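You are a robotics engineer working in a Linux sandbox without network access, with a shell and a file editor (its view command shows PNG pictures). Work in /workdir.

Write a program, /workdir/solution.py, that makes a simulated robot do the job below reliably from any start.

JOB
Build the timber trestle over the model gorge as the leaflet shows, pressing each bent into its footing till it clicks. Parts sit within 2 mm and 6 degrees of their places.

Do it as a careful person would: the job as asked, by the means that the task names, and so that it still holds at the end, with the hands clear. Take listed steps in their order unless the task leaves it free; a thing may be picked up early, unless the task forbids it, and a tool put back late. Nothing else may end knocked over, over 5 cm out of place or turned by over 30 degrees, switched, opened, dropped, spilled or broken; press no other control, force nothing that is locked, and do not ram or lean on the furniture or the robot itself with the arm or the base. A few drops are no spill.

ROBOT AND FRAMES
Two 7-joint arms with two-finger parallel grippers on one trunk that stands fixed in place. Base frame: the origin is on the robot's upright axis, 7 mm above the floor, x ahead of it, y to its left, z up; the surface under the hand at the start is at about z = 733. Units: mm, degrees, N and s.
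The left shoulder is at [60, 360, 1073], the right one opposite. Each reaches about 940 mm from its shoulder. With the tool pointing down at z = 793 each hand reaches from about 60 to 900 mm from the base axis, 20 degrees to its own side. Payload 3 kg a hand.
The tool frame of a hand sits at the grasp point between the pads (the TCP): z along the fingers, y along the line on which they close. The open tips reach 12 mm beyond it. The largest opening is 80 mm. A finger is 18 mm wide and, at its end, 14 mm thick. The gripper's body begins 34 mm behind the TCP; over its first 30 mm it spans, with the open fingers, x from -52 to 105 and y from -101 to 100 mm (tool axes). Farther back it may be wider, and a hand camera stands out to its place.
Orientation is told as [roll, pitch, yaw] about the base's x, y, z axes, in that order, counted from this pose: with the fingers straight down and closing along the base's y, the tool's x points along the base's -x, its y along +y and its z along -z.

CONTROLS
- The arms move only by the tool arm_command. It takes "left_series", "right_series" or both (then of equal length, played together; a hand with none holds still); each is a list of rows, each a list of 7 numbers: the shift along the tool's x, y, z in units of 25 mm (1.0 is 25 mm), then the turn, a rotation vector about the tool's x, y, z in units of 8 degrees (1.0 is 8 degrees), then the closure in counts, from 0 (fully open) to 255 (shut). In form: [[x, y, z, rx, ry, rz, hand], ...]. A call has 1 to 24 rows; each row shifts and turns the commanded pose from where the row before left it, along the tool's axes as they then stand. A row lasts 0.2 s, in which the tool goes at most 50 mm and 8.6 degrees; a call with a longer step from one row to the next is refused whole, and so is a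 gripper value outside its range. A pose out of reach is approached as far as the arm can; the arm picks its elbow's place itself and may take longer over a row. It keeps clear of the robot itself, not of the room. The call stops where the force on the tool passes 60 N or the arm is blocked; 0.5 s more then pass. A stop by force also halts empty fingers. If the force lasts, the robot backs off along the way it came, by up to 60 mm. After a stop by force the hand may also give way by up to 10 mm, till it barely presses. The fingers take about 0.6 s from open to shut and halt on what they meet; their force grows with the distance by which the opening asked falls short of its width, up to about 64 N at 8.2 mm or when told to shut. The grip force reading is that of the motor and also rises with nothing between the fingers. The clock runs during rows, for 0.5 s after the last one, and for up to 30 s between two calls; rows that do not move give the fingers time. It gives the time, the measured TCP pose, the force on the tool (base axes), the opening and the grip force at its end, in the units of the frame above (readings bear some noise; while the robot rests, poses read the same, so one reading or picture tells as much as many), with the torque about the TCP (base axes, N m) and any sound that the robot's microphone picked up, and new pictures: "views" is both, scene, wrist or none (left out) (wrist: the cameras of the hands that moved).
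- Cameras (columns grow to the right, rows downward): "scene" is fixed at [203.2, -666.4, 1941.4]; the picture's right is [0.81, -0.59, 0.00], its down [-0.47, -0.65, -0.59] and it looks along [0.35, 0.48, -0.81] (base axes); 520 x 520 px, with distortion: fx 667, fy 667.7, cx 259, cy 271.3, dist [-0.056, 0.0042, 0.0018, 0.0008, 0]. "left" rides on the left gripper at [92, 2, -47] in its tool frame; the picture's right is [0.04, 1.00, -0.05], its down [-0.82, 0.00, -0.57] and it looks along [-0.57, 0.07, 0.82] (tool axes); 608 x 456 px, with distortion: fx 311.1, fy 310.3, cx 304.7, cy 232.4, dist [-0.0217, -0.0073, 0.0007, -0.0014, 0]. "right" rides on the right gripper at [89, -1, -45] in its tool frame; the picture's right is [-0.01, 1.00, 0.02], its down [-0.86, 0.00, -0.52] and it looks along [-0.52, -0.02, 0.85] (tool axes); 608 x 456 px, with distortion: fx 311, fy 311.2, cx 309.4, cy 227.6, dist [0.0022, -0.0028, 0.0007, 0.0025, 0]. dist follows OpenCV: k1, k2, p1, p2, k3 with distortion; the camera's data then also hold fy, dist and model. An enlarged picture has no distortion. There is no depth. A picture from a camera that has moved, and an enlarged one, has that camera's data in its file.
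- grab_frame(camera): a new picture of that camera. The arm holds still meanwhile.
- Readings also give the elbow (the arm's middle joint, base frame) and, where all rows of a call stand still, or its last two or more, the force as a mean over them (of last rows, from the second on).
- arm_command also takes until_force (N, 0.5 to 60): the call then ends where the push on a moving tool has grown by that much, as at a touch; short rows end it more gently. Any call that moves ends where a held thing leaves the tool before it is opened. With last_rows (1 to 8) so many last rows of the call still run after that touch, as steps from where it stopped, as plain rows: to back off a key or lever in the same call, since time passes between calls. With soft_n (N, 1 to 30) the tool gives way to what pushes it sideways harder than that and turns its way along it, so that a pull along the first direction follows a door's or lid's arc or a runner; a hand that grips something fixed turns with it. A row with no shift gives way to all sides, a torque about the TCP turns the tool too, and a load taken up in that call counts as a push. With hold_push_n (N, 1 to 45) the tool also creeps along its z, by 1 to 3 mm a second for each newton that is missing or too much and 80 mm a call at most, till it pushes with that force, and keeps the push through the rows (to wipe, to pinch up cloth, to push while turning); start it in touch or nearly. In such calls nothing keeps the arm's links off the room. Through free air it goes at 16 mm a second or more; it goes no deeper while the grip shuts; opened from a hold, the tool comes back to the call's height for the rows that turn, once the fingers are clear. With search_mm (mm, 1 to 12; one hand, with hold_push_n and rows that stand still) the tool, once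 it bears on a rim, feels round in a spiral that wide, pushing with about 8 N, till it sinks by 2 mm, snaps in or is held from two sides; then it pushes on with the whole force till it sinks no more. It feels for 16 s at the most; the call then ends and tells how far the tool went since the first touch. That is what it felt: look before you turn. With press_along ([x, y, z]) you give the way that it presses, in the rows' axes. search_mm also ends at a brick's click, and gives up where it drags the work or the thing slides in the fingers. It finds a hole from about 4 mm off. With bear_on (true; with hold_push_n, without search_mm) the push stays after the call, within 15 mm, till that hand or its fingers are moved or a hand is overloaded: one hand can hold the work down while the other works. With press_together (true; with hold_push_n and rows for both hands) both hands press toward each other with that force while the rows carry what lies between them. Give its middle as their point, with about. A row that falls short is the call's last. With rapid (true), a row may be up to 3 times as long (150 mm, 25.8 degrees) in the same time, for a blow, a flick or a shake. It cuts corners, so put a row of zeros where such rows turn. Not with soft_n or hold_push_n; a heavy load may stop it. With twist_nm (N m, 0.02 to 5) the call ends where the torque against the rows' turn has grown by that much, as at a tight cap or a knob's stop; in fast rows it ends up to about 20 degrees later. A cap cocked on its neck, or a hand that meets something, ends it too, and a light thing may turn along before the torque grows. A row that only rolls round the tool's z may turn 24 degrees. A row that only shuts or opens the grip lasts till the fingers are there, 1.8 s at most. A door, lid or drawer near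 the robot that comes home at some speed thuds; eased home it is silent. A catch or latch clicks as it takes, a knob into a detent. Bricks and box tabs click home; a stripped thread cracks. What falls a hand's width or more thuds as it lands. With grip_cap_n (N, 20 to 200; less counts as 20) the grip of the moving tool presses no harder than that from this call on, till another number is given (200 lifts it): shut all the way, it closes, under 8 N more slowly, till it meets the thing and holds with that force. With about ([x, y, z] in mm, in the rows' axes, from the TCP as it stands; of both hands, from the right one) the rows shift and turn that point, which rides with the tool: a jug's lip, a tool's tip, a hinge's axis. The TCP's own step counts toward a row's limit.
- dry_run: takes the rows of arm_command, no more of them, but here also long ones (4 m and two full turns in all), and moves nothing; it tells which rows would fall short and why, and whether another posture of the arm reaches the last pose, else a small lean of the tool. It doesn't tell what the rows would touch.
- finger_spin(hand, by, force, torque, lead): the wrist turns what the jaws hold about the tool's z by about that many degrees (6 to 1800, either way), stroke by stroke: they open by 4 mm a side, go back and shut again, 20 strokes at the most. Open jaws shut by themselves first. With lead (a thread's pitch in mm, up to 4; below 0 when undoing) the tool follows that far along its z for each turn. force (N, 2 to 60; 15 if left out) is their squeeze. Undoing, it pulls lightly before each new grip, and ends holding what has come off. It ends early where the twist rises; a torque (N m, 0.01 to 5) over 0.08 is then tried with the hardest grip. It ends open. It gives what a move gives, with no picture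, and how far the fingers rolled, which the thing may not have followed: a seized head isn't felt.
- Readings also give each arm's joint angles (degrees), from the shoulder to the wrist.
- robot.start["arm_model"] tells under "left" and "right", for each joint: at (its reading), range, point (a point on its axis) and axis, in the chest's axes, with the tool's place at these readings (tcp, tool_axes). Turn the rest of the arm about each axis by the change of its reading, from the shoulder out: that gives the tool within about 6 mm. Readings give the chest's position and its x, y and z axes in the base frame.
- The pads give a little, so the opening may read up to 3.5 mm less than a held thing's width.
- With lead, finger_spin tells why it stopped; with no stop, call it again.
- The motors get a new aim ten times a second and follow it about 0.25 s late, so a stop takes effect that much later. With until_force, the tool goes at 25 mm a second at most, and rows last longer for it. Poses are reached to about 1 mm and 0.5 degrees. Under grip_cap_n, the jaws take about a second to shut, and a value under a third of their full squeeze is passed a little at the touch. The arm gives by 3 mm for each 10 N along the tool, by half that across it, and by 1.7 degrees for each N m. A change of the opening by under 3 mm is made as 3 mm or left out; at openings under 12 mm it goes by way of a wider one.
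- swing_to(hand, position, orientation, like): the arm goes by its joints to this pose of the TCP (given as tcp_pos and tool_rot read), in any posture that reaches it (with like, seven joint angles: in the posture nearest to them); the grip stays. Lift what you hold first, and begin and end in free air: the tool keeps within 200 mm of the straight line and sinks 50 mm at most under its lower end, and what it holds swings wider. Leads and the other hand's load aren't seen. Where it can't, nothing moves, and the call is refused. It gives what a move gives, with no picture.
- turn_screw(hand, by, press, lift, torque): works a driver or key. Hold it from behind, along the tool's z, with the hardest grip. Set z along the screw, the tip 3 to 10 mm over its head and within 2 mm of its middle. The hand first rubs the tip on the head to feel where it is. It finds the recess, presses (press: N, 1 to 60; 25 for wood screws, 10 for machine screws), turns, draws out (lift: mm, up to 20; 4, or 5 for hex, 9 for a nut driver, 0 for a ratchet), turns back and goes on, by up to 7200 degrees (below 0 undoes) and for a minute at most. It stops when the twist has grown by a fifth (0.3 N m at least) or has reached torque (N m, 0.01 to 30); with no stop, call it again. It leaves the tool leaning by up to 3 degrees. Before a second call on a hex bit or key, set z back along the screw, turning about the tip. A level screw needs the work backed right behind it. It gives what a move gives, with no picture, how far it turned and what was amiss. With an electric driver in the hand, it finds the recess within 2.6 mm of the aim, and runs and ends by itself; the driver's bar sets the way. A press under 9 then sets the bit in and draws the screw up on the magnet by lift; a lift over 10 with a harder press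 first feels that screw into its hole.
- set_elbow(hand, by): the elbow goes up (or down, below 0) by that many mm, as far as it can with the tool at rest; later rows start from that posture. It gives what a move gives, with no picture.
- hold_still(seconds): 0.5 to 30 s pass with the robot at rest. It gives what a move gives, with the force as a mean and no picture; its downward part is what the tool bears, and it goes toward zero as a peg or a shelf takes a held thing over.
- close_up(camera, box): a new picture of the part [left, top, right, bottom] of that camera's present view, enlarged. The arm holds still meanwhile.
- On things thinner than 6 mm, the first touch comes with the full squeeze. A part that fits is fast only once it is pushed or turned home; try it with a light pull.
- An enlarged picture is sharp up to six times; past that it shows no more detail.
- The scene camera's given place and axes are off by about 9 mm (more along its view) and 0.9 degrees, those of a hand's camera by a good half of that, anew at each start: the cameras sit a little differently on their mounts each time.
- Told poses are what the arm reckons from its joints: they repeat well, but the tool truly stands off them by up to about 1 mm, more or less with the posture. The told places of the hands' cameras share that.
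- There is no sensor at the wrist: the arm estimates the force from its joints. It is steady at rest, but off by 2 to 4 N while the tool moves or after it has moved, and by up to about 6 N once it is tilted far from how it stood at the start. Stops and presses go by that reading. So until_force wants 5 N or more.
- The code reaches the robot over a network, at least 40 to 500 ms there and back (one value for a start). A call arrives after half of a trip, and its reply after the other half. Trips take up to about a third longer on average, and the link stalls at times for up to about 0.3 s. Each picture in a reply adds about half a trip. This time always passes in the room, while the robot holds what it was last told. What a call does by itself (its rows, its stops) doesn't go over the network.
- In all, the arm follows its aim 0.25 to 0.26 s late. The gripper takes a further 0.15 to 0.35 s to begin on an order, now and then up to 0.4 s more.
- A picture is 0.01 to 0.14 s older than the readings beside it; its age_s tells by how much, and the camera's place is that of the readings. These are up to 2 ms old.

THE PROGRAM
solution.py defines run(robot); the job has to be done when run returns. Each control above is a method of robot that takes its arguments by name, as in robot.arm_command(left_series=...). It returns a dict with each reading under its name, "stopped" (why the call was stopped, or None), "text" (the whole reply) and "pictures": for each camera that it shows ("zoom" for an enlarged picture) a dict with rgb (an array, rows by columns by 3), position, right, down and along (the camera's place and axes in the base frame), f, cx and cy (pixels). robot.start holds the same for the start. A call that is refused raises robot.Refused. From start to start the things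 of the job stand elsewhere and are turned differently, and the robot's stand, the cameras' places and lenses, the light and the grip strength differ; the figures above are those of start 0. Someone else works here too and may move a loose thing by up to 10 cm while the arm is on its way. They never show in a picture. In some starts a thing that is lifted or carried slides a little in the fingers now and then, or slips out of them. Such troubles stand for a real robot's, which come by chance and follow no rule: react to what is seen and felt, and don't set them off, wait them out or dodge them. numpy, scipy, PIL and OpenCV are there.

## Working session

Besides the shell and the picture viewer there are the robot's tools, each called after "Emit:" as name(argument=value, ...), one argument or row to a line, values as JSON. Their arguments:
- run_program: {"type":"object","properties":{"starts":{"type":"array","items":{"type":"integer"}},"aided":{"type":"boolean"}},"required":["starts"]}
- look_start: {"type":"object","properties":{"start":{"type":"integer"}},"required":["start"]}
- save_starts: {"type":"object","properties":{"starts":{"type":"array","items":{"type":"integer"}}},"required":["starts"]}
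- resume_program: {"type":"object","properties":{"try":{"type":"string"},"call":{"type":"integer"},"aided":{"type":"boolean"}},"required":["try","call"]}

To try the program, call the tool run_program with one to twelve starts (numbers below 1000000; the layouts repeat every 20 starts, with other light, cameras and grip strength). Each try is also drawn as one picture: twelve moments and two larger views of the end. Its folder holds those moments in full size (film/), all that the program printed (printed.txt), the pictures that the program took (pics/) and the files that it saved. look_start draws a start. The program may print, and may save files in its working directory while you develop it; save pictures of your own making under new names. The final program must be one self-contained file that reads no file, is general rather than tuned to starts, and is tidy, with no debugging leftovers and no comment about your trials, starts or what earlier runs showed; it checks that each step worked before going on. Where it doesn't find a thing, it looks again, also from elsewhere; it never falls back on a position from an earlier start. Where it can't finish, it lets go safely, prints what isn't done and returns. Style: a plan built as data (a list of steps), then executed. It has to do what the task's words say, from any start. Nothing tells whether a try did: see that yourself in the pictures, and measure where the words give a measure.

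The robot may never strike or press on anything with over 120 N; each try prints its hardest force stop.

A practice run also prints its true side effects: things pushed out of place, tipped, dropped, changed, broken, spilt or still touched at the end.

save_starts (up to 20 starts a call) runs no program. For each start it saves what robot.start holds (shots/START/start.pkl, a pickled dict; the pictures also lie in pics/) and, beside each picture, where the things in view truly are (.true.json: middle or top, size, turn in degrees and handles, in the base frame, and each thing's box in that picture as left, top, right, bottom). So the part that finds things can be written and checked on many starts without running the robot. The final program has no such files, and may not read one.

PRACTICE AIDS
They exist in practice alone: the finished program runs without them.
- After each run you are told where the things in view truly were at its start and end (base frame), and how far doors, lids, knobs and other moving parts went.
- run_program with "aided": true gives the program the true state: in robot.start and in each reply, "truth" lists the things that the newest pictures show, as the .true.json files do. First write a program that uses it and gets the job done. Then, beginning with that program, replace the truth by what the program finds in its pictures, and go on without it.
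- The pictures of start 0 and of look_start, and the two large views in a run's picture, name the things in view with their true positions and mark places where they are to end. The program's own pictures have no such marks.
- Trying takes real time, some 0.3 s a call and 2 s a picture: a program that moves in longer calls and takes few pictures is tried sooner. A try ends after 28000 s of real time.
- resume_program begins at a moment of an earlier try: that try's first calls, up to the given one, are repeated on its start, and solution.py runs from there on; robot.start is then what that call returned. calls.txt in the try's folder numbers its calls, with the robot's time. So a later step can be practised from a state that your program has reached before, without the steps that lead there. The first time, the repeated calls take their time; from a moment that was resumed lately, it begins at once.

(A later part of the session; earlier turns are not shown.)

```bash
cd /workdir && cat src/70_build.py dev/rec.py
```

```text
# ---------------------------------------------------------------- the plan

@dataclass
class Step:
    """Put a part at a place in the gorge's frame, where it sinks `depth` into a slot or over a peg."""
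    part: str
    place: tuple
    depth: float
    clicks: bool = False

    def __str__(self):
        y = self.place[1]
        return f"the {'left' if y > 0 else 'right' if y < 0 else 'middle'} {self.part}"


def make_plan(barrels):
    """The leaflet's steps; barrels are the (x, y) at which its view from above shows them."""
    return [
        Step("tall bent", (0, 0, 12), 4.5, clicks=True),
        *[Step("medium bent", (0, y, 26), 4.5, clicks=True) for y in (-50, 50)],
        *[Step("short bent", (0, y, 46), 4.5, clicks=True) for y in (-100, 100)],
        *[Step("abutment", (0, y, 66), 4.4) for y in (139, -139)],
        *[Step("stringer", (0, y, 84), 3.0) for y in (100, 0, -100)],
        Step("track", (0, 0, 93), 3.0),
        *[Step("platform", (x, y, 84), 3.0) for x, y in barrels],
    ]


class Setback(Exception):
    """Something did not work; the step may be tried again."""


# ---------------------------------------------------------------- measuring the gorge and the cameras

@dataclass
class Sighting:
    """The pose of a gorge of the usual scale in a camera, and the pose of that camera as it was told."""
    arm: Arm
    told: np.ndarray
    seen_as: np.ndarray
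    weight: float


def reconcile(sightings, arms):
    """The gorge's pose and scale that agree best with the sightings. Corrects the cameras' mounts to match."""
    first = sightings[0].told @ sightings[0].seen_as
    pivot = np.array([0, 0, 35])

    def unpack(values):
        return (pose(first[:3, 3] + values[:3]) @ turned(z=heading(first) + values[3]), USUAL_SCALE + values[4] / 100,
                {arm: nudged(np.eye(4), six) for arm, six in zip(arms, values[5:].reshape(2, 6))})

    def misfits(values):
        at, scale, corrections = unpack(values)
        rows = [values[4:] / np.r_[3, [3, 3, 8, 0.5, 0.5, 0.5] * 2]]
        for one in sightings:
            expected = inverse(one.told @ corrections[one.arm]) @ at
            offset = apply(one.seen_as, pivot * USUAL_SCALE) * scale / USUAL_SCALE - apply(expected, pivot * scale)
            turn = spin_of(one.seen_as[:3, :3] @ expected[:3, :3].T)
            rows.append(one.weight * np.r_[offset, turn] / (0.35, 0.35, 0.7, 0.25, 0.25, 0.08))
        return np.concatenate(rows)

    at, scale, corrections = unpack(least_squares(misfits, np.zeros(17), loss="soft_l1", f_scale=1.5).x)
    for arm in arms:
        arm.correction = corrections[arm]
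    return at, scale


def spot_gorge(view, middle, half, yaws, slack):
    """The pose in which a gorge of the usual scale fits the picture best, and its score."""
    shape = gorge_shape(USUAL_SCALE)
    ray = unit(middle - view.at[:3, 3])
    places = np.concatenate([grid(middle + depth * ray, (*half[:2], 0), 1.5 * slack)
                             for depth in np.arange(-half[2], half[2] + 1, 5 * slack)])
    green = cv2.blur(view.likeness(*COLOURS["grass"]), (round(view.f / 6),) * 2)
    guesses = Search(shape, USUAL_SCALE * GRASS, "grass", [view]).find(
        [turned(z=yaw) for yaw in yaws], places[view.read(green, places) > 0.2], slack, (1.5, 1.5, 3, 0.2, 0.2, 0.6))
    fits = [fit_pose(shape, [view], guess, (2.5, 2.5, 5, 0.7, 0.7, 1), (2.5, 2, 1.5, 1, 0.7, 0.5), tries=6)
            for guess in guesses]
    return max(((at, fit.score) for at, fit in fits), key=lambda found: found[1], default=(None, 0))


# ---------------------------------------------------------------- looking round

# Where the left camera stands and what it faces, in the gorge's frame. The right one mirrors it.
CALIBRATION_VIEWS = (((-140, 30, 250), (0, 30, 30)), ((-120, -70, 260), (0, -70, 30)), ((-110, 170, 290), (0, 150, 30)),
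                     ((-35, 100, 260), (0, 10, 30)), ((-140, -70, 230), (0, 20, 30)), ((-90, 20, 230), (0, 0, 30)),
                     ((-170, 90, 280), (0, 40, 30)))
SURVEY_VIEWS = (((-190, 90, 370), (-30, 170, 0)), ((-170, 340, 370), (-30, 250, 0)), ((60, 260, 370), (0, 150, 0)))


class Surveyor:
    """Moves the hands through free air and finds out where things are."""

    def __init__(self, robot):
        self.left, self.right = self.arms = [Arm(robot, "left"), Arm(robot, "right")]
        self.busy = set(self.arms)
        self.site = None
        self.sightings = []

    def travel(self, arm, target, load=None, but=None):
        """Go up, across and down to the target, as high as the hand and its load (points, tool axes) need."""
        for other in self.busy - {arm}:
            self.park(other)
        self.busy.add(arm)
        return arm.go(*self.route(arm, target, load, but), step=45 if load is None else 25, rest=2)

    def route(self, arm, target, load=None, but=None):
        height = max(arm.aim[2, 3], target[2, 3])
        if self.site:
            points = np.r_[finger_points(round(arm.opening)), body_points(arm), np.zeros((1, 3)) if load is None else load]
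            maps = (self.site.relief(but), self.site.clutter)
            height = max(height, *(T[2, 3] + 10 - relief.clearance(apply(T, points), 7)
                                   for T in arm.line(arm.aim, target, 10) for relief in maps))
        corners = [shift(z=height - T[2, 3]) @ T for T in (arm.aim, target) if height - T[2, 3] > 1]
        return [*corners, target]

    def park(self, arm):
        arm.set_opening(FULL_OPENING)
        arm.go(*self.route(arm, tool_pose((330, 500 * arm.side, 1070))))
        self.busy.discard(arm)

    def look(self, arm, eye, target, points=None):
        """A picture of the points, from as near to the eye as the arm gets."""
        arm.set_opening(FULL_OPENING)
        towards = unit((arm.shoulder - eye) * (1, 1, 0)) + (0, 0, 0.15)
        for retreat in range(0, 400, 25):
            clear = (T for T in arm.view_poses(eye + retreat * towards, target) if not self.site
                     or self.site.ground.clearance(apply(T, np.r_[body_points(arm), finger_points(FULL_OPENING)]), 14) > 35)
            for tool in itertools.islice(clear, 0, 8, 4):
                if arm.can_follow(tool) and self.travel(arm, tool):
                    return arm.shoot(points)
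        return arm.shoot(points)

    def find_gorge(self):
        for x, y in ((700, 0), (700, 250), (700, -250), (520, 0)):
            arm, middle = self.left if y >= 0 else self.right, np.array([x, y, 750])
            view = self.look(arm, middle + (-200, 0, 365), middle + (40, 0, 0))
            at, score = spot_gorge(view, middle, (170, 280, 40), np.arange(-20, 21, 2), 2)
            if score > 0.4:
                self.sightings = [Sighting(arm, view.told, inverse(view.at) @ at, 0.2)]
                self.left.grey = self.right.grey = view.grey
                self.site = Site(*reconcile(self.sightings, self.arms))
                if self.calibrate(self.left) and self.calibrate(self.right):
                    return
        raise Setback("the gorge was not found")

    def calibrate(self, arm):
        """Look at the gorge from several sides, to learn where it is and how the camera sits on this hand."""
        greys = []
        for eye, target in CALIBRATION_VIEWS:
            site = self.site
            eye, target = (site.point(x, arm.side * y, z) for x, y, z in (eye, target))
            view = self.look(arm, eye, target, apply(site.at, site.scale * RIMS * (2.2, 1.1, 1)))
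            middle = view.at[:3, 3] + (site.at[:3, 3] - view.at[:3, 3]) * USUAL_SCALE / site.scale
            at, score = spot_gorge(view, middle, (15, 15, 18), heading(site.at) + np.arange(-3, 4), 1.2)
            if score > 0.6:
                self.sightings.append(Sighting(arm, view.told, inverse(view.at) @ at, score ** 2))
                self.site = Site(*reconcile(self.sightings, self.arms))
                greys.append(np.median(view.read(view.tones(0.7), apply(at, USUAL_SCALE * RIMS)), 0))
                arm.grey = np.median(greys, 0)
            if len(greys) == 5:
                break
        return len(greys) >= 4

    def read_leaflet(self):
        """Notes where the leaflet stands, and returns the places of the barrels in its view from above."""
        site, shape = self.site, leaflet_shape(1.0)
        for arm, eye in ((self.right, (-80, -60, 340)), (self.left, (-60, 20, 320)), (self.right, (-150, -150, 400))):
            view = self.look(arm, site.point(*eye), site.point(170, -40, 40))
            places = np.concatenate([grid(site.point(170, 0, z), (130, 200, 0), 6) for z in range(-26, 7, 8)])
            guesses = Search(shape, apply(PLAN_VIEW, PLAN_SCALE * GRASS * (1, 1, 0)), "grass", [view]).find(
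                [turned(z=yaw) for yaw in range(-20, 21, 2)], places, 4, (3, 3, 4, 0, 0, 1), 2)
            for guess in guesses:
                at, fit = fit_pose(shape, [view], guess, (4, 4, 6, 0.1, 0.3, 1), (6, 4, 3, 2), tries=6)
                ends = [[(x, y) for x in (-29, 29)] for y in (50, -50)]
                red = np.array([[view.read(view.tones(1.2)[..., 1], apply(
                    at @ PLAN_VIEW, PLAN_SCALE * grid((x, y, 0), (5, 5, 0), 1))).max() for x, y in pair] for pair in ends])
                if fit.score > 0.7 and np.ptp(red, axis=1).min() > 0.12:
                    eye = view.at[:3, 3]
                    scale = (site.table + SHEET_FOOT - eye[2]) / (at[2, 3] - eye[2])
                    site.add_leaflet(pose(eye + scale * (at[:3, 3] - eye), at[:3, :3]), scale)
                    return [pair[k] for pair, k in zip(ends, red.argmax(1))]
        raise Setback("the leaflet could not be read")

    def survey(self, wanted=None, turn=0):
        """Look over the whole table. Each turn looks from other places."""
        site, views = self.site, []
        for arm in sorted(self.arms, key=lambda arm: arm not in self.busy):
            for eye, target in SURVEY_VIEWS:
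                eye, target = (site.point(x, arm.side * y, z) for x, y, z in (eye, target))
                views.append(self.look(arm, eye + apply(turned(z=130 * turn), (50 * (turn > 0), 0, 0)), target))
        site.find_parts(views, site.point(-20, 0), (380, 580), wanted)
        return views

    def views_round(self, points, count, turn=0):
        """Enlarged pictures of the points from up to three sides."""
        middle = (points.min(0) + points.max(0)) / 2
        arm = max(self.arms, key=lambda arm: arm.side * middle[1] + 60 * (arm in self.busy))
        height = max(self.site.table + 290, middle[2] + 200) - middle[2]
        return [self.look(arm, middle + apply(turned(z=35 * turn), (x, arm.side * y, height)), middle, points)
                for x, y in ((-110, -70), (-50, 140), (70, 30))[:count]]

    def inspect(self, middle, half, wanted, turn=0):
        """Look closely at a region, and find the loose parts in it anew."""
        points = block(2 * half, 2 * half, self.site.table, max(self.site.table + 40, middle[2]), middle).reshape(-1, 3)
        for part in self.site.find_parts(self.views_round(points, 3, turn), middle, (half, half), wanted):
            part.sure = part.fit.score > 0.55 and np.abs(part.middle - middle)[:2].max() < half - 5

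    def locate(self, kind):
        """The loose parts of a kind whose poses are known from close by."""
        site = self.site
        for turn in range(7):
            if sure := [part for part in site.loose(kind) if part.sure]:
                return sure
            if site.loose(kind):
                part = max(site.loose(kind), key=site.belief)
                site.parts.remove(part)
                self.inspect(part.middle, kind.shape.radius + part.doubt, kind, turn)
                if not any(other.sure for other in site.loose(kind)):
                    site.mistaken.append(part)
            else:
                self.survey(kind, turn + 1)
        raise Setback(f"no loose {kind.name} was found")

    def drift(self, views, but, covers=()):
        """How the gorge and what is built on it appear shifted in these pictures."""
        site = self.site
        pivot = site.at @ shift(z=60)
        things = [(site.gorge, site.at, site.covers(but)[1:])]
        things += [(part.kind.shape, part.at, [cover for cover in site.covers(but) if cover[1] is not part.at])
                   for part in site.parts if part.built and part is not but]
        sights = [(view, shape, [*own, *covers]) for view in views for shape, _, own in things]
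        fit = fit_edges(sights, lambda values: [inverse(view.at) @ nudged(pivot, values) @ inverse(pivot) @ at
                                                for view in views for _, at, _ in things],
                        (0.7, 0.7, 0.5, 0.12, 0.12, 0.2), (1.6, 1.2, 0.8, 0.5), most=200)
        say('   drift', fit.values, round(fit.score, 2), sum(fit.counts))
        return nudged(pivot, fit.values * (fit.score > 0.35)) @ inverse(pivot)


# ---------------------------------------------------------------- building

class Builder(Surveyor):

    def choose_grasp(self, parts, goal, may_rest):
        grasps = []
        for part in parts:
            grasps += plan_grasps(self.site, self.arms, part, [(0, goal @ twin) for twin in part.kind.twins])
        if may_rest and min((grasp.price for grasp in grasps), default=np.inf) > DETOUR_PRICE:
            for part in parts:
                grasps += plan_grasps(self.site, self.arms, part, resting_goals(self.site, part))
        for grasp in sorted(grasps, key=lambda grasp: grasp.price)[:60]:
            take, put = grasp.part.at @ grasp.hold, grasp.goal @ grasp.hold
            for other in self.busy - {grasp.arm}:
                self.park(other)
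            if grasp.arm.can_follow(shift(z=100) @ take, take, shift(z=100) @ take, shift(z=40) @ put, shift(z=-8) @ put):
                return grasp
            say('   dry run failed', round(grasp.price))
        raise Setback("no hand can take it")

    def pick(self, grasp):
        arm, part, kind, site = grasp.arm, grasp.part, grasp.part.kind, self.site
        arm.set_opening(FULL_OPENING)
        for rise in (50, 100, 160):
            self.travel(arm, shift(z=rise) @ part.at @ grasp.hold)
            view = arm.shoot(part.corners, 12)
            if view.sees(apply(part.at, kind.core), site.covers(part)).mean() > 0.5:
                turn = np.degrees(1 / kind.shape.radius)
                at, fit = fit_pose(kind.shape, [view], part.at, (1, 1, 0.4, 0.2 * turn, 0.2 * turn, turn),
                                   (2, 1.2, 0.8, 0.5), site.covers(part), tries=3)
                say('   pregrasp', rise, fit.values, round(fit.score, 2))
                if fit.score < 0.4:
                    part.sure, part.doubt = False, 110
                    raise Setback("it is no longer where it was")
                part.at = at
                break
        take = part.at @ grasp.hold
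        way = unit((0, 0, 1) - take[2, 1] * take[:3, 1])
        arm.move_fingers(grasp.opening)
        arm.settle(pose(22 * way) @ take)
        part.sure = False
        if not arm.go(pose(-22 * way) @ arm.aim, step=4, rest=1, until_force=9):
            arm.go(pose(50 * way) @ arm.aim)
            raise Setback("the fingers met something")
        say('   at grasp', apply(inverse(take), arm.at[:3, 3]))
        arm.move_fingers(0)
        say('   closed', arm.opening, round(grasp.width, 1), arm.force)
        if not self.holding(grasp):
            arm.move_fingers(grasp.opening)
            arm.go(pose(50 * way) @ arm.aim, step=15)
            raise Setback("the fingers did not close on it")
        grasp.hold = grasp.hold @ pose(apply(inverse(take), arm.at[:3, 3]) * (1, 0, 1))
        arm.go(shift(z=14) @ arm.aim, step=4)
        self.check_hold(grasp)

    @staticmethod
    def holding(grasp):
        return -3.6 < grasp.arm.opening - grasp.width < 2

    def check_hold(self, grasp):
        """Keeps track of a carried part; if it is gone, it will be looked for below the hand."""
        grasp.part.at = grasp.arm.at @ inverse(grasp.hold)
        if grasp.arm.stopped:
            say('   STOP', grasp.arm.stopped, grasp.arm.opening)
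            grasp.arm.move_fingers(0)
        if not self.holding(grasp):
            grasp.part.doubt = 110
            raise Setback("it slipped out of the fingers")

    def carry(self, grasp, rise):
        load = apply(inverse(grasp.hold), grasp.part.kind.skin)
        for _ in range(3):
            arrived = self.travel(grasp.arm, shift(z=rise) @ grasp.goal @ grasp.hold, load, grasp.part)
            self.check_hold(grasp)
            if arrived:
                break

    def see_hold(self, grasp):
        """Measure how the part sits in the fingers. Returns the picture."""
        arm, part, kind = grasp.arm, grasp.part, grasp.part.kind
        self.check_hold(grasp)
        view = arm.shoot(part.corners, 30)
        pivot, turn = arm.at @ shift(z=PAD_MIDDLE), np.degrees(1 / min(kind.shape.radius, 40))
        back = inverse(grasp.hold @ shift(z=PAD_MIDDLE))
        best = None
        for start in np.random.default_rng(0).normal(size=(40, 6)) * np.linspace(0, 5, 40)[:, None] * (1, 0, 1, 0.3, 1, 0):
            fit = fit_edges([(view, kind.shape, self.site.covers(part))],
                            lambda values: [inverse(view.at) @ pivot @ nudged(np.eye(4), values) @ back],
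                            (1.2, 0.4, 0.8, turn, 2 * turn, 0.4 * turn), (2.5, 1.5, 1, 0.6, 0.4), start)
            best = fit if best is None or fit.score > best.score + 0.04 else best
            if best.score > 0.65:
                break
        say('   in hand', best.values, round(best.score, 2), best.counts)
        if best.score > 0.35:
            grasp.hold = inverse(shift(z=PAD_MIDDLE) @ nudged(np.eye(4), best.values) @ back)
        part.at = arm.at @ inverse(grasp.hold)
        return view

    def release(self, grasp):
        arm = grasp.arm
        grasp.part.at = arm.at @ inverse(grasp.hold)
        arm.move_fingers(grasp.width + 2 * RELEASE_GAP)
        arm.go(shift(z=20) @ arm.aim, step=6)
        arm.go(shift(z=30) @ arm.aim)

    def set_down(self, grasp):
        """Put a part on the table."""
        self.carry(grasp, 15)
        self.see_hold(grasp)
        grasp.arm.settle(shift(z=4) @ grasp.goal @ grasp.hold)
        grasp.arm.lower(12, 5)
        self.release(grasp)

    def seat(self, grasp, step):
        """Bring a part over its place, lower it until it has gone in, and press it home."""
        arm, part, depth = grasp.arm, grasp.part, step.depth * self.site.scale
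        self.carry(grasp, depth + 10)
        for _ in range(6):
            view = self.see_hold(grasp)
            target = self.drift([view], part, [(part.kind.hull, part.at, 0.5)]) @ grasp.goal @ grasp.hold
            distance, angle = gap(shift(z=depth + 10) @ target, arm.at)
            if distance > 4 or angle > 4:
                arm.go(shift(z=depth + 10) @ target, step=5, rest=2)
                continue
            arm.settle(shift(z=depth + 1.5) @ target)
            a = arm.at[:3, 3] - target[:3, 3]
            arm.lower(depth + 10, 6)
            short = arm.at[2, 3] - target[2, 3]
            say('   touch', a, arm.at[:3, 3] - target[:3, 3], spin_of(arm.at @ inverse(target)), arm.force, arm.heard)
            if short < depth - 1.3:
                clicked = "snap" in arm.heard
                for force in (30, 48) if step.clicks else (14,):
                    if not clicked:
                        arm.lower(force, force, 2)
                        clicked = "snap" in arm.heard
                        say('   press', force, arm.at[:3, 3] - target[:3, 3], spin_of(arm.at @ inverse(target)), arm.force, arm.heard, arm.opening)
                self.release(grasp)
                return clicked
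            arm.go(shift(z=depth + 10) @ target, step=5, rest=2)
        self.release(grasp)
        raise Setback("it does not go in")

    def misfit(self, part, goal):
        """How far a part is seen to be from its place, in mm and degrees."""
        kind = part.kind
        views = self.views_round(apply(goal, kind.shape.middle + (kind.hull.corners - kind.shape.middle) * (1 + 25 / kind.shape.radius)), 2)
        drift = self.drift(views, part, [(kind.hull, goal, 0.5)])
        turn = np.degrees(1 / kind.shape.radius)
        at, fit = fit_pose(kind.shape, views, drift @ goal, (1, 1, 1, turn, turn, turn), (2, 1.2, 0.8, 0.5),
                           self.site.covers(part), tries=5)
        part.at = inverse(drift) @ at
        say('   check', fit.values, round(fit.score, 2))
        return gap(part.at @ pose(kind.shape.middle), goal @ pose(kind.shape.middle)) if fit.score > 0.4 else (np.inf, np.inf)

    def build(self, step):
        site, kind = self.site, self.site.kinds[step.part]
        rests = 0
        for _ in range(8):
            goal = site.at @ pose(site.scale * np.array(step.place))
            try:
                grasp = self.choose_grasp(self.locate(kind), goal, rests < 3)
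                take = grasp.part.at @ grasp.hold
                say(step, grasp.arm.name, 'price', round(grasp.price, 1), 'from', grasp.part.middle, round(lean(grasp.part.at)), grasp.arm.attitude(take), grasp.arm.attitude(grasp.goal @ grasp.hold), round(grasp.opening - grasp.width))
                self.pick(grasp)
                if gap(grasp.goal, goal)[0] > 1:
                    self.set_down(grasp)
                    rests += 1
                    continue
                self.seat(grasp, step)
                distance, angle = self.misfit(grasp.part, grasp.goal)
                grasp.part.built = True
                return
            except Setback as setback:
                print(f"{step}: {setback}")
        raise Setback(f"{step} could not be built in")


def run(robot):
    builder = Builder(robot)
    try:
        builder.find_gorge()
        say('gorge', builder.site.at[:3, 3], heading(builder.site.at), builder.site.scale, [round(s.weight ** .5, 2) for s in builder.sightings])
        plan = make_plan(builder.read_leaflet())
        builder.site.find_clutter(builder.survey())
        for step in plan:
            builder.build(step)
    except Setback as setback:
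        print(f"Not done: {setback}")
    for arm in list(builder.busy):
        builder.park(arm)

# ---- development recorder (not part of the final program)
import pickle as _pk, time as _time
np.set_printoptions(precision=2,suppress=True,linewidth=200)
_LOG=[];_TXT=[];_B=[];_T0=_time.time()
def say(*a): _TXT.append(f'[{len(_LOG):3} {_time.time()-_T0:4.0f}] '+' '.join(map(str,a)))
_print=print
def print(*a): say('!!',*a);_print(*a)
_shoot=Arm.shoot
def _rec_shoot(self,*a,**k):
    v=_shoot(self,*a,**k);s=_B[0].site
    _LOG.append(dict(arm=self.name,told=v.told,f=v.f,centre=v.centre,at=self.at,opening=self.opening,correction=self.correction,grey=v.grey,fits=[],
        site=s and (s.at,s.scale,s.leaflet and s.leaflet.solids,[(p.kind.name,p.at,p.built) for p in s.parts])))
    v.number=len(_LOG)
    return v
Arm.shoot=_rec_shoot
_fit_edges=fit_edges
def fit_edges(sights,poses_of,*a,**k):
    f=_fit_edges(sights,poses_of,*a,**k)
    for (v,shape,_),T in zip(sights,poses_of(f.values)):
        if hasattr(v,'number'): _LOG[v.number-1]['fits'].append((shape.radius,T,f.score))
    return f
_init=Surveyor.__init__
def _rec_init(self,robot): _B.append(self);_init(self,robot)
Surveyor.__init__=_rec_init
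_follow=Arm.follow
def _rec_follow(self,poses,**o):
    r=_follow(self,poses,**o)
    if self.stopped and 'as was asked' not in self.stopped or not self.stopped and not o and gap(self.at,poses[-1])[0]>2.5 or self.heard and 'snap' not in self.heard:
        say('   ** MOVE',self.name,self.stopped,self.heard,self.at[:3,3],poses[-1][:3,3],self.attitude(poses[-1]),self.force,self.opening)
    return r
Arm.follow=_rec_follow
_find=Site.find_parts
def _rec_find(self,*a,**k):
    r=_find(self,*a,**k);say('   found',*[f'{p.kind.name[:5]}{p.middle.round().astype(int).tolist()}L{lean(p.at):.0f}:{p.fit.score:.2f}' for p in r]);return r
Site.find_parts=_rec_find
_run=run
def run(robot):
    try: _run(robot)
    finally:
        s=_B[0].site
        _pk.dump(dict(views=_LOG,truth=robot.start.get('truth'),extra=None,clutter=s and s.clutter.heights[::3,::3].astype(np.float16)),open('log.pkl','wb'))
        say('cpu',_time.process_time());open('log.txt','w').write('\n'.join(_TXT)+'\n')
```

```bash
cd /workdir && cat dev/tools.py dev/ov.py dev/mk.sh dev/t10.py dev/lay.py; ls runs; cat runs/012_start2/log.txt | cut -c1-230 | head -120
```

```text
import glob,pickle,sys,os
from PIL import Image
for _f in sorted(glob.glob('/workdir/src/*.py')): exec(compile(open(_f).read(),_f,'exec'))
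np.set_printoptions(precision=2,suppress=True,linewidth=170)
def load(f,corr=np.eye(4)):
    p=pickle.load(open(f,'rb')); v=View(p,corr); v.p=p; v.name=os.path.basename(f)[:-4]; return v
def draw(v,items,up=1,gain=None,covers=()):
    im=v.rgb.astype(np.float32); im=np.clip(255*(im*(gain or 230/np.percentile(im,99.5))/255)**.7,0,255).astype(np.uint8)
    im=cv2.resize(im,None,fx=up,fy=up,interpolation=cv2.INTER_CUBIC)
    for k,(sh,T) in enumerate(items):
        i,px,n=visible_edges(v,sh,inverse(v.at)@T,covers)
        for u in np.round((px+.5)*up-.5).astype(int): im[u[1],u[0]]=[(255,0,255),(0,255,255),(255,255,0),(0,255,0)][k%4]
    return im
def mont(ims,c=3,s=1,out='/tmp/m.png'):
    ims=[cv2.resize(i,None,fx=s,fy=s,interpolation=cv2.INTER_AREA) if s!=1 else i for i in ims]
    h=max(i.shape[0] for i in ims);w=max(i.shape[1] for i in ims);c=min(c,len(ims))
    W=np.zeros((h*((len(ims)+c-1)//c),w*c,3),np.uint8)
    for k,i in enumerate(ims): W[h*(k//c):h*(k//c)+i.shape[0],w*(k%c):w*(k%c)+i.shape[1]]=i
    Image.fromarray(W).save(out)
def shapefit(sights,makers,P,sig,poses_of,leeway,reaches):
    """sights: (view,key,covers); makers[key](P)->(solids,drawn); P dict; sig dict of free params"""
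    names=list(sig); lw=np.r_[leeway,[sig[n] for n in names]]; n0=len(leeway); x=np.zeros(len(lw))
    def PP(x): return {**P,**{n:P[n]+d for n,d in zip(names,x[n0:])}}
    for reach in reaches:
        shapes={k:Shape(*m(PP(x))) for k,m in makers.items()}; F=[]
        for (v,k,cov),T in zip(sights,poses_of(x[:n0])):
            i,px,nn=visible_edges(v,shapes[k],T,cov)
            w=max(2,reach*v.f/apply(T,shapes[k].middle)[2])
            if w<7 and len(i): m=lone_edges(px,nn);i,px,nn=i[m],px[m],nn[m]
            o,s=edge_offsets(v,px,nn,w) if len(i) else np.zeros((2,0,3))
            F.append((v,k,shapes[k].samples[i],nn,(px*nn).sum(1)[:,None]+o,s**2/(s**2+.07**2)*np.sqrt(s/(s[:,:1]+1e-9)),np.full(len(i),w)))
        goal,trust,width=(np.concatenate([f[j] for f in F]) for j in (4,5,6))
        def lines(x):
            C={k:np.concatenate([s.reshape(-1,3) for s in m(PP(x))[0]]) for k,m in makers.items()};out=[]
            for f,T in zip(F,poses_of(x[:n0])):
                S=f[2];a=C[f[1]][S[:,0].astype(int)];b=C[f[1]][S[:,1].astype(int)]
                out.append((f[0].flat(apply(T,a+S[:,2:]*(b-a)))*f[3]).sum(1))
            return np.concatenate(out)
        here=lines(x);J=np.array([(lines(x+1e-3*r)-here)*1e3 for r in np.diag(lw)]).T;ch=np.zeros(len(lw));rows=np.arange(len(here))
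        for share in (.7,.5,.35,.25,.2,.2):
            e=goal-(here+J@ch)[:,None];W=trust/(1+(e/(share*width[:,None]+.2))**2)**2;pk=W.argmax(1);w=W[rows,pk]/(.25*width+.8)**2
            N=J.T@(J*w[:,None])+np.eye(len(lw));ch=np.linalg.solve(N,J.T@(w*(goal[rows,pk]-here))-x/lw)
        x=x+ch*lw
    e=e[rows,pk];sp=np.sqrt(np.diag(np.linalg.inv(N)))*lw
    print('med|e|',np.array([np.median(np.abs(q)) if len(q) else -1 for q in np.split(e,np.cumsum([len(f[2]) for f in F])[:-1])]))
    print(' '.join(f'{n}={PP(x)[n]:.2f}'+(f'(~{s:.2f})' if s>.05 else '') for n,s in zip(names,sp[n0:])))
    return x[:n0],PP(x)
class Run:
    def __init__(s,d):
        s.d=sorted(glob.glob(f'/workdir/runs/*_start{d}'))[-1] if isinstance(d,int) else d
        L=pickle.load(open(s.d+'/log.pkl','rb'));s.log=L['views'];s.truth=L['truth'];s.extra=L['extra']
        s.files=sorted(glob.glob(s.d+'/pics/*_zoom.png'),key=lambda f:int(os.path.basename(f).split('_')[0]))
    def view(s,n,corr=None):
        "n counts from 1"
        e=s.log[n-1];T=e['told']
        v=View(dict(rgb=np.array(Image.open(s.files[n-1]).convert('RGB')),f=e['f'],cx=e['centre'][0]+.5,cy=e['centre'][1]+.5,position=T[:3,3],right=T[:3,0],down=T[:3,1],along=T[:3,2]),e['correction'] if corr is None else corr)
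        v.covers.append((Shape(finger_solids(e['opening']),drawn=0),e['at'],1.0));v.e=e;v.arm=e['arm'];return v
def uniq(T):
    d={}
    for t in T: d[(t['name'],tuple(t.get('centre',t.get('top',[]))))]=t
    return [d[k] for k in sorted(d)]
def trueG(r):
    g=[t for t in r.extra if t['name']=='model gorge'][0]
    return pose((*g['centre'][:2],g['foot_top_z'][0]))@turned(z=g['yaw']+90),g['size'][0]/300
KN={'stone abutment':'abutment','fire barrel platform':'platform','stringer span':'stringer','bridge track':'track','short trestle bent':'short bent','medium trestle bent':'medium bent','tall trestle bent':'tall bent'}
def trueparts(r): return [(KN[t['name']],pose((*t['centre'][:2],t['foot_top_z'][0]))@turned(z=t['yaw']+90),t) for t in uniq(r.extra) if t['name'] in KN]
def cal(i): return pickle.load(open(f'/workdir/dev/cal{i}.pkl','rb'))
def cviews(r,c,ns):
    V=[r.view(n,c['C'][r.log[n-1]['arm']]) for n in ns]
    for v in V: v.grey=c['grey'][v.arm]
    return V
sys.path.insert(0,'/workdir/dev');from lay import things
def trueleaf(r,i): return [t for t in r.extra+r.truth+things(i%20)+things(i%20+20) if 'leaflet' in t['name']][0]
def say(*a): print(*a)
def rview(r,n):
    v=r.view(n);v.grey=v.e['grey'];return v
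def rsite(r,n):
    at,s,leaf,parts=r.log[n-1]['site'];S=Site(at,s)
    if leaf: S.leaflet=Shape(leaf,drawn=0);S.ground.add([S.leaflet],np.eye(4))
    S.parts=[Part(S.kinds[k],T,built=b) for k,T,b in parts];return S
"ov.py START cols scale n... : recorded views with their best fits (negative n: plain)"
exec(open('/workdir/dev/tools.py').read())
r=Run(int(sys.argv[1]) if sys.argv[1].isdigit() else sys.argv[1]);I=[];S=rsite(r,len(r.log))
shapes={round(s.radius,3):s for s in [S.gorge]+[k.shape for k in S.kinds.values()]}
for n in map(int,sys.argv[4:]):
    v=rview(r,abs(n));items=[]
    for rad,T,sc in sorted(v.e['fits'],key=lambda f:-f[2]) if n>0 else []:
        sh=shapes.get(round(rad,3))
        if sh and sc>.3 and all(s is not sh or np.linalg.norm(apply(v.at@T-U,sh.middle))>15 for s,U in items): items.append((sh,v.at@T))
    im=draw(v,items);cv2.putText(im,str(abs(n)),(5,25),0,.8,(255,0,0),2);I.append(im)
mont(I,int(sys.argv[2]),float(sys.argv[3]))
cd /workdir; cat src/*.py dev/rec.py > solution.py; python3 -c "import solution"
exec(open('/workdir/dev/tools.py').read());import time
def leaf(site,v):
    sh=leaflet_shape(1);core=apply(PLAN_VIEW,PLAN_SCALE*GRASS*(1,1,0))
    pl=np.concatenate([grid(site.point(170,0,z-10),(110,180,0),6) for z in range(-16,17,8)])
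    cs=Search(sh,core,'grass',[v]).find([turned(z=a) for a in np.arange(-14,15,2.)],pl,4,(3,3,4,0,0,1),2)
    T,f=max([fit_pose(sh,[v],T,[4,4,6,.1,.3,1],(6,4,3,2),tries=6) for T in cs],key=lambda r:r[1].score)
    e=v.at[:3,3];k=(site.table+SHEET_FOOT-e[2])/(T[2,3]-e[2]);L=pose(e+k*(T[:3,3]-e),T[:3,:3])
    red=[v.read(v.tones(1.2)[...,1]-v.grey[1],apply(T@PLAN_VIEW,PLAN_SCALE*grid((x,y,0),(5,5,0),1))).max() for y in (50,-50) for x in (-29,29)]
    site.leaflet=Shape([apply(L,k*slab([(-3,-5),(185,-5),(185,249),(143.5,249)],-200,200))],drawn=0)
    return f.score,np.array(red),L,k
if __name__=='__main__':
  for i in map(int,sys.argv[1:]):
    r=Run(i);c=cal(i);site=Site(c['G'],c['s']);V=cviews(r,c,(1,7,8,9,15,16,17,18));t0=time.time()
    sc,red,L,k=leaf(site,V[-1]);print(i,f'leaf {sc:.2f}',red,f'{time.time()-t0:.1f}s')
    TP=trueparts(r)
    for n,kind in site.kinds.items():
        t0=time.time();C=sorted(site.resting(kind,V,site.point(-20,0),(330,520),kind.rests if n in('abutment','platform') else kind.rests[:1])+(site.leaning(kind,V,site.point(-20,0),(330,520)) if i==54 and n=='abutment' else []),key=lambda p:-p.fit.evidence);A=[]
        for p in C:
            if not any(p.overlaps(q) for q in A): A.append(p)
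        def d(p): return min([np.linalg.norm(p.middle-t['centre']) for m,T,t in TP if m==n]+[999])
        print(f'   {n:12}{time.time()-t0:4.1f}s',' '.join(f"{p.fit.score:.2f}/{p.fit.evidence:.0f}({d(p):.0f}{'' if lean(p.at)<10 else ' T%d'%lean(p.at)})" for p in A[:5]),[t['tilt'] for m,T,t in TP if m==n and t['tilt']] or '')
import json,glob,sys,numpy as np
def things(i):
    d={}
    for f in glob.glob(f'/workdir/shots/{i}/pics/*.true.json'):
        for t in json.load(open(f))['things']:
            d[(t['name'],tuple(t.get('centre',t.get('top',[]))))]=t
    return [d[k] for k in sorted(d)]
if __name__=='__main__':
  for i in map(int,sys.argv[1:]):
    T=things(i)
    g=[t for t in T if t['name']=='model gorge']
    if not g: print(i,'nogorge',[(t['name'][:8],t['centre'],t['tilt']) for t in T if 'bent' not in t['name']]);continue
    g=g[0];s=g['size'][0]/288
    o=f"{i} G{[int(v) for v in g['centre']]} y{g['yaw']+90:.0f} s{s:.3f} "
    for t in T:
        n=t['name']
        if 'abut' in n or 'barrel' in n or t['tilt'] or 'leaf' in n:
            o+=f" {n.split()[1][0].upper()}({t['centre'][0]:.0f},{t['centre'][1]:.0f},{t['foot_top_z'][0]-g['foot_top_z'][0]:.0f} y{t['yaw']:.0f}"+(f" T{t['tilt']}" if t['tilt'] else '')+')'
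    print(o)
002_start10
003_start10
005_start2
006_start2
007_start2
008_start2
009_start44
009_start56
010_start40
010_start41
010_start42
010_start43
010_start45
010_start46
010_start47
010_start48
010_start49
011_start50
011_start51
011_start52
011_start53
011_start54
011_start55
011_start57
011_start58
011_start59
012_start2
[ 11   46] gorge [663.52 -10.32 755.03] -2.452366619396718 0.9871344539796452 [0.45, 0.95, 0.95, 0.95, 0.94, 0.92, 0.98, 0.96, 0.96, 0.96, 0.92]
[ 18   83]    found track[581, -6, 764]L0:0.56 strin[658, -252, 761]L0:0.82 strin[600, -249, 761]L0:0.78 strin[543, -247, 761]L0:0.72 mediu[708, 221, 785]L0:0.63 tall [600, 166, 792]L0:0.55 platf[498, 1, 750]L0:0.68 platf[539, 122
[ 21  106]    found tall [600, 165, 792]L0:0.43 platf[538, 120, 764]L1:0.63
[ 24  135]    found mediu[691, 256, 785]L0:0.47 short[598, 244, 776]L0:0.53 tall [599, 165, 792]L0:0.44 platf[539, 121, 765]L0:0.65
[ 27  157]    found tall [599, 165, 792]L0:0.46 platf[538, 121, 764]L0:0.57
[ 30  175]    found tall [599, 165, 791]L0:0.53 platf[537, 120, 764]L1:0.58
[ 33  192]    found tall [598, 164, 791]L0:0.54 platf[540, 120, 767]L0:0.57
[ 36  210]    found short[599, 244, 774]L0:0.67 tall [599, 164, 792]L0:0.57 platf[537, 120, 764]L1:0.61
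[ 36  219] the middle tall bent right price 1.3 from [598.61 163.91 792.18] 0 [-0.21 -0.05 13.96] [-0.01 -0.18 -2.45] 12
[ 37  222]    pregrasp 50 [-0.1   1.59  0.17  0.11  0.01  0.07] 0.86
[ 37  227]    at grasp [ 0.01 -0.49  0.64]
[ 37  229]    closed 6.8 7.9 [-0.1  1.2  0.2]
[ 38  234]    in hand [-0.18 -0.48 -0.15 -1.32 -0.83 -0.05] 0.82 [506]
[ 38  234]    drift [-0.3   0.47  0.38 -0.05  0.01 -0.03] 0.97 1532
[ 38  242]    touch [0.21 0.28 5.93] [0.21 0.08 1.63] [-0.34 -0.34 -0.15] [0.  1.3 0.2] 
[ 38  247]    press 30 [1.01 0.48 0.43] [ 0.24 -0.77 -0.06] [-1.2  1.2  2.4] heard: snap 6.8
[ 40  255]    drift [-0.17  0.36  0.66 -0.18 -0.01 -0.06] 0.87 2324
[ 40  256]    check [ 0.79 -0.52 -0.24 -0.54 -0.24 -0.05] 0.47
[ 40  258]    ** MOVE right None  [ 328.  -500.4 1068.4] [ 330. -500. 1070.] [ 0.  0. -0.] [-0.2  1.7  0.3] 80.0
[ 43  274]    found mediu[707, 220, 785]L1:0.43 mediu[691, 255, 785]L0:0.44
[ 46  299]    found mediu[691, 255, 785]L0:0.59 mediu[707, 220, 785]L0:0.56
[ 46  306] the right medium bent left price 1.2 from [691.1  255.36 785.03] 0 [  0.26  -0.06 -12.34] [ 0.01  0.17 -2.45] 12
[ 47  309]    pregrasp 50 [-0.63  0.3  -0.28 -0.12  0.07  0.17] 0.8
[ 47  314]    at grasp [ 0.11 -0.45  0.42]
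[ 47  316]    closed 6.8 7.9 [-0.1  0.2  2.1]
[ 48  322]    in hand [-0.63  0.01 -0.65 -0.43 -0.25 -0.24] 0.76 [447]
[ 48  322]    drift [ 0.33  0.33 -0.02 -0.05  0.    0.04] 0.45 2998
[ 48  327]    touch [ 0.05 -0.16  5.95] [ 0.05 -0.36  3.55] [-0.11  0.18  0.05] [-1.4  0.8  1.6] 
[ 49  329]    in hand [ 0.07  0.03 -0.1   0.08 -0.06 -0.05] 0.78 [447]
[ 49  330]    drift [ 0.28  0.18 -0.17 -0.04  0.    0.06] 0.44 2939
[ 49  337]    touch [-0.39 -0.56  5.71] [-0.09 -0.86  4.01] [ 0.19 -0.09  0.08] [1.5 1.  0.9] 
[ 50  340]    in hand [ 0.13 -0.01 -0.13  0.02  0.04  0.01] 0.75 [447]
[ 50  340]    drift [ 0.46  0.28 -0.07 -0.02  0.    0.04] 0.43 2951
[ 50  347]    touch [-0.48 -0.36  6.15] [-0.28 -0.46  4.05] [-0.24  0.17  0.09] [-0.2  0.6  0.9] 
[ 51  350]    in hand [-0.1  -0.02  0.05  0.06  0.07  0.04] 0.77 [460]
[ 51  350]    drift [ 0.32  0.19 -0.15 -0.04  0.    0.04] 0.42 2970
[ 51  355]    touch [ 0.06 -0.1   5.68] [ 0.46 -0.2   1.88] [ 0.11 -0.08  0.05] [0.7 0.7 0.8] 
[ 51  360]    press 30 [ 0.46 -0.4   0.88] [-0.11 -0.47 -0.04] [-2.   2.1  3.8] heard: snap 6.8
[ 51  375]    ** MOVE left None  [ 331.6  502.2 1070.7] [ 330.  500. 1070.] [0. 0. 0.] [0.2 0.4 0.9] 80.0
[ 53  379]    drift [ 0.52  0.04  0.59 -0.11 -0.02 -0.02] 0.52 5162
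[ 53  380]    check [ 0.24  0.1  -0.1   0.34 -0.1   0.01] 0.6
[ 53  383] the left medium bent left price 1.4 from [706.91 219.99 785.3 ] 0 [-0.15  0.01 -2.48] [ 0.01  0.16 -2.45] 12
[ 53  386]    ** MOVE left None  [707.  219.8 860.6] [706.84 220.07 863.18] [-0.15  0.01 -2.48] [ 1.5  1.1 -0.2] 80.0
[ 54  386]    pregrasp 50 [-0.21 -0.29  0.17  0.06  0.03  0.05] 0.75
[ 54  390]    at grasp [ 0.14 -0.15  0.35]
[ 54  392]    closed 6.8 7.9 [1.3 0.7 1. ]
[ 55  398]    in hand [-0.46 -0.09 -0.2  -0.18 -1.06 -0.1 ] 0.65 [480]
[ 55  398]    drift [ 0.37 -0.38  0.75 -0.03  0.01 -0.08] 0.58 4189
[ 55  408]    touch [0.57 0.66 5.33] [ 0.77 -0.24  1.33] [0.11 0.17 0.22] [0.5 1.3 0.6] 
[ 55  413]    press 30 [ 0.87 -0.94  0.23] [-0.   -0.23  0.23] [-0.1  2.4  1.1] heard: snap 6.8
[ 57  421]    drift [ 0.24 -0.55  0.8   0.09 -0.02  0.32] 0.47 4980
[ 57  422]    check [ 0.4   0.6   0.1   0.94 -0.14 -0.19] 0.46
[ 57  424] the right short bent left price 1.9 from [598.94 243.89 774.29] 0 [ 0.28 -0.02 -3.17] [-0.01 -0.26 -2.45] 12
[ 58  426]    pregrasp 50 [ 1.8   0.85  0.68 -0.29 -0.18 -0.17] 0.84
[ 58  432]    at grasp [-0.54  0.19  0.58]
[ 58  434]    closed 6.8 7.9 [-0.9  1.8  1.2]
[ 59  440]    in hand [-0.65 -0.1  -0.29  0.57 -1.39 -0.25] 0.79 [397]
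[ 59  440]    drift [-0.23 -0.21  0.51 -0.12  0.01  0.04] 0.55 2586
[ 59  446]    touch [ 0.   -0.07  6.05] [ 0.6  -0.27  3.05] [-0.13  0.37 -0.14] [0.1 1.3 1.3] 
[ 59  450]    press 30 [ 3.9  -0.37  0.35] [-0.66 -0.21  0.07] [2.6 1.  3. ]  6.8
[ 59  456]    press 48 [ 4.1  -2.37 -0.15] [-0.59 -0.81  0.07] [0.6 2.5 6.3]  7.0
[ 59  458]    ** MOVE left None  [ 663.2 -111.4  838.2] [ 659.17 -108.82  838.3 ] [ 0.3   1.07 -2.95] [0.9 2.3 2.4] 12.9
[ 59  467]    ** MOVE left None  [ 332.5  501.7 1073.4] [ 330.  500. 1070.] [0. 0. 0.] [ 0.5  0.4 -0.3] 80.0
[ 61  472]    drift [ 0.1   0.17  0.2  -0.12 -0.    0.09] 0.57 5615
[ 61  472]    check [ 0.09  0.2   1.14  0.62 -0.18 -0.42] 0.62
[ 67  504]    found track[581, -7, 766]L0:0.53 strin[600, -250, 761]L0:0.80 strin[657, -252, 761]L0:0.82 strin[543, -248, 761]L0:0.70 short[596, 275, 775]L0:0.64 platf[497, 1, 750]L0:0.63 platf[539, 122, 764]L0:0.60 abutm[809, -24
[ 70  523]    found short[596, 273, 776]L0:0.43
[ 70  527]    ** MOVE left None  [569.4 193.  979.3] [567.37 191.62 980.19] [   8.95  -19.88 -209.79] [0.8 0.9 1.5] 80.0
[ 73  537]    found short[596, 275, 777]L0:0.49
[ 76  551]    found short[594, 274, 775]L1:0.43
[ 79  565]    found
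[ 85  598]    found track[581, -7, 765]L0:0.58 strin[600, -250, 761]L0:0.70 strin[657, -252, 761]L0:0.74 strin[544, -247, 762]L0:0.64 short[596, 275, 775]L0:0.51 platf[497, 1, 750]L0:0.63 platf[538, 122, 764]L0:0.56 abutm[810, -24
[ 88  616]    found short[595, 273, 775]L0:0.53
[ 88  616] !! the left short bent: no loose short bent was found
[ 91  631]    found short[596, 274, 776]L1:0.40
[ 94  645]    found short[597, 274, 776]L0:0.47
[ 97  659]    found short[596, 273, 776]L1:0.47
[100  673]    found short[595, 274, 776]L0:0.44
[103  687]    found short[598, 273, 776]L0:0.44
[106  700]    found short[595, 273, 776]L1:0.51
[109  710]    found short[595, 273, 775]L0:0.54
[109  710] !! the left short bent: no loose short bent was found
[112  724]    found short[596, 274, 776]L0:0.45
[115  738]    found short[597, 274, 776]L0:0.48
[116  745]    ** MOVE left None  [528.8 283.3 997.7] [529.23 282.93 995.22] [0.52 0.81 4.08] [-0.2  1.8  0.5] 80.0
[118  751]    found short[596, 275, 776]L0:0.43
[121  764]    found short[596, 275, 775]L0:0.44
[124  779]    found short[595, 273, 776]L0:0.47
[127  794]    found short[595, 272, 776]L1:0.50
[130  808]    found short[595, 273, 775]L1:0.48
[130  808] !! the left short bent: no loose short bent was found
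[133  826]    found short[596, 274, 776]L0:0.46
[136  843]    found short[597, 274, 775]L1:0.48
[139  861]    found short[596, 274, 774]L1:0.43
[142  879]    found short[596, 274, 775]L0:0.45
[145  896]    found short[595, 273, 776]L0:0.49
[148  911]    found short[595, 272, 776]L1:0.47
[151  923]    found short[595, 273, 775]L0:0.48
[151  923] !! the left short bent: no loose short bent was found
[154  938]    found short[596, 274, 776]L0:0.45
[157  953]    found short[597, 274, 775]L1:0.49
[158  964]    ** MOVE left None  [529.8 283.5 998.1] [529.5  283.19 995.22] [0.52 0.81 4.08] [-0.2  0.4  0.5] 80.0
[160  969]    found short[596, 273, 776]L0:0.50
[163  984]    found short[595, 274, 776]L0:0.44
[166 1000]    found short[595, 273, 776]L0:0.58
[166 1003] the left short bent left price 1.5 from [595.48 272.85 775.63] 0 [-0.35  0.01 -1.39] [-0.   -0.02 -2.45] 12
[167 1006]    pregrasp 50 [ 0.55  1.53  0.51 -0.21 -0.04 -0.11] 0.77
[167 1013]    at grasp [-0.39 -0.54  0.15]
[167 1015]    closed 6.8 7.9 [0.5 2.9 1.9]
[168 1021]    in hand [-0.16  0.06 -0.22 -1.12 -0.9  -0.44] 0.8 [292]
[168 1021]    drift [ 0.22 -0.13  1.12  0.05  0.03  0.01] 0.47 3734
[168 1033]    touch [-0.14 -0.12  5.38] [ 0.46 -0.22  1.38] [-0.04 -0.31 -0.  ] [0.3 2.  1.3] 
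[168 1038]    press 30 [ 0.86 -0.22  0.38] [-0.15 -0.4  -0.4 ] [-1.2  2.7  4.8] heard: snap 6.8
[170 1048]    drift [ 0.46 -0.63  1.58  0.03  0.03  0.21] 0.48 4093
[170 1048]    check [ 0.82  0.54 -0.17  1.83 -0.28 -0.14] 0.46
[170 1054]    ** MOVE right None  [ 770.4 -215.2  990.3] [ 771.94 -218.73  988.61] [ -1.24   1.21 -33.23] [-0.1  2.1 -1. ] 80.0
[173 1066]    found abutm[809, -240, 749]L2:0.60
[173 1077] the left abutment right price 39.5 from [ 808.9  -240.41  749.15] 2 [ 6.26 -7.85 43.95] [ 8.67 -0.37 87.55] 12
[174 1080]    pregrasp 50 [-0.39 -0.04  1.15  0.52  0.25 -0.02] 0.9
[174 1087]    at grasp [-0.48 -0.19  0.23]
```

View /workdir/start0/pics/000_scene.png

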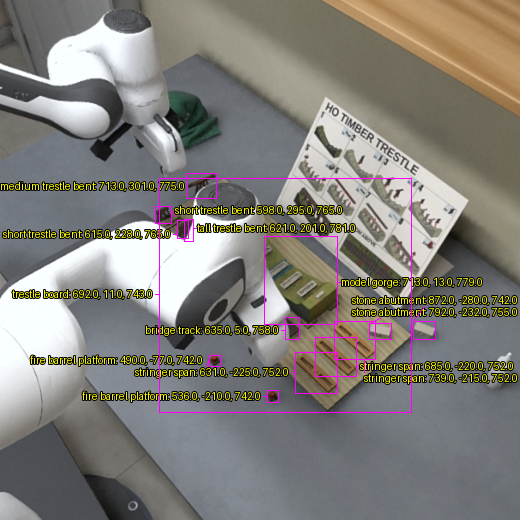

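```bash
cd /workdir && python3 dev/ov.py 2 3 1 19 20 21 71 72 73
```

```text
(no output)
```

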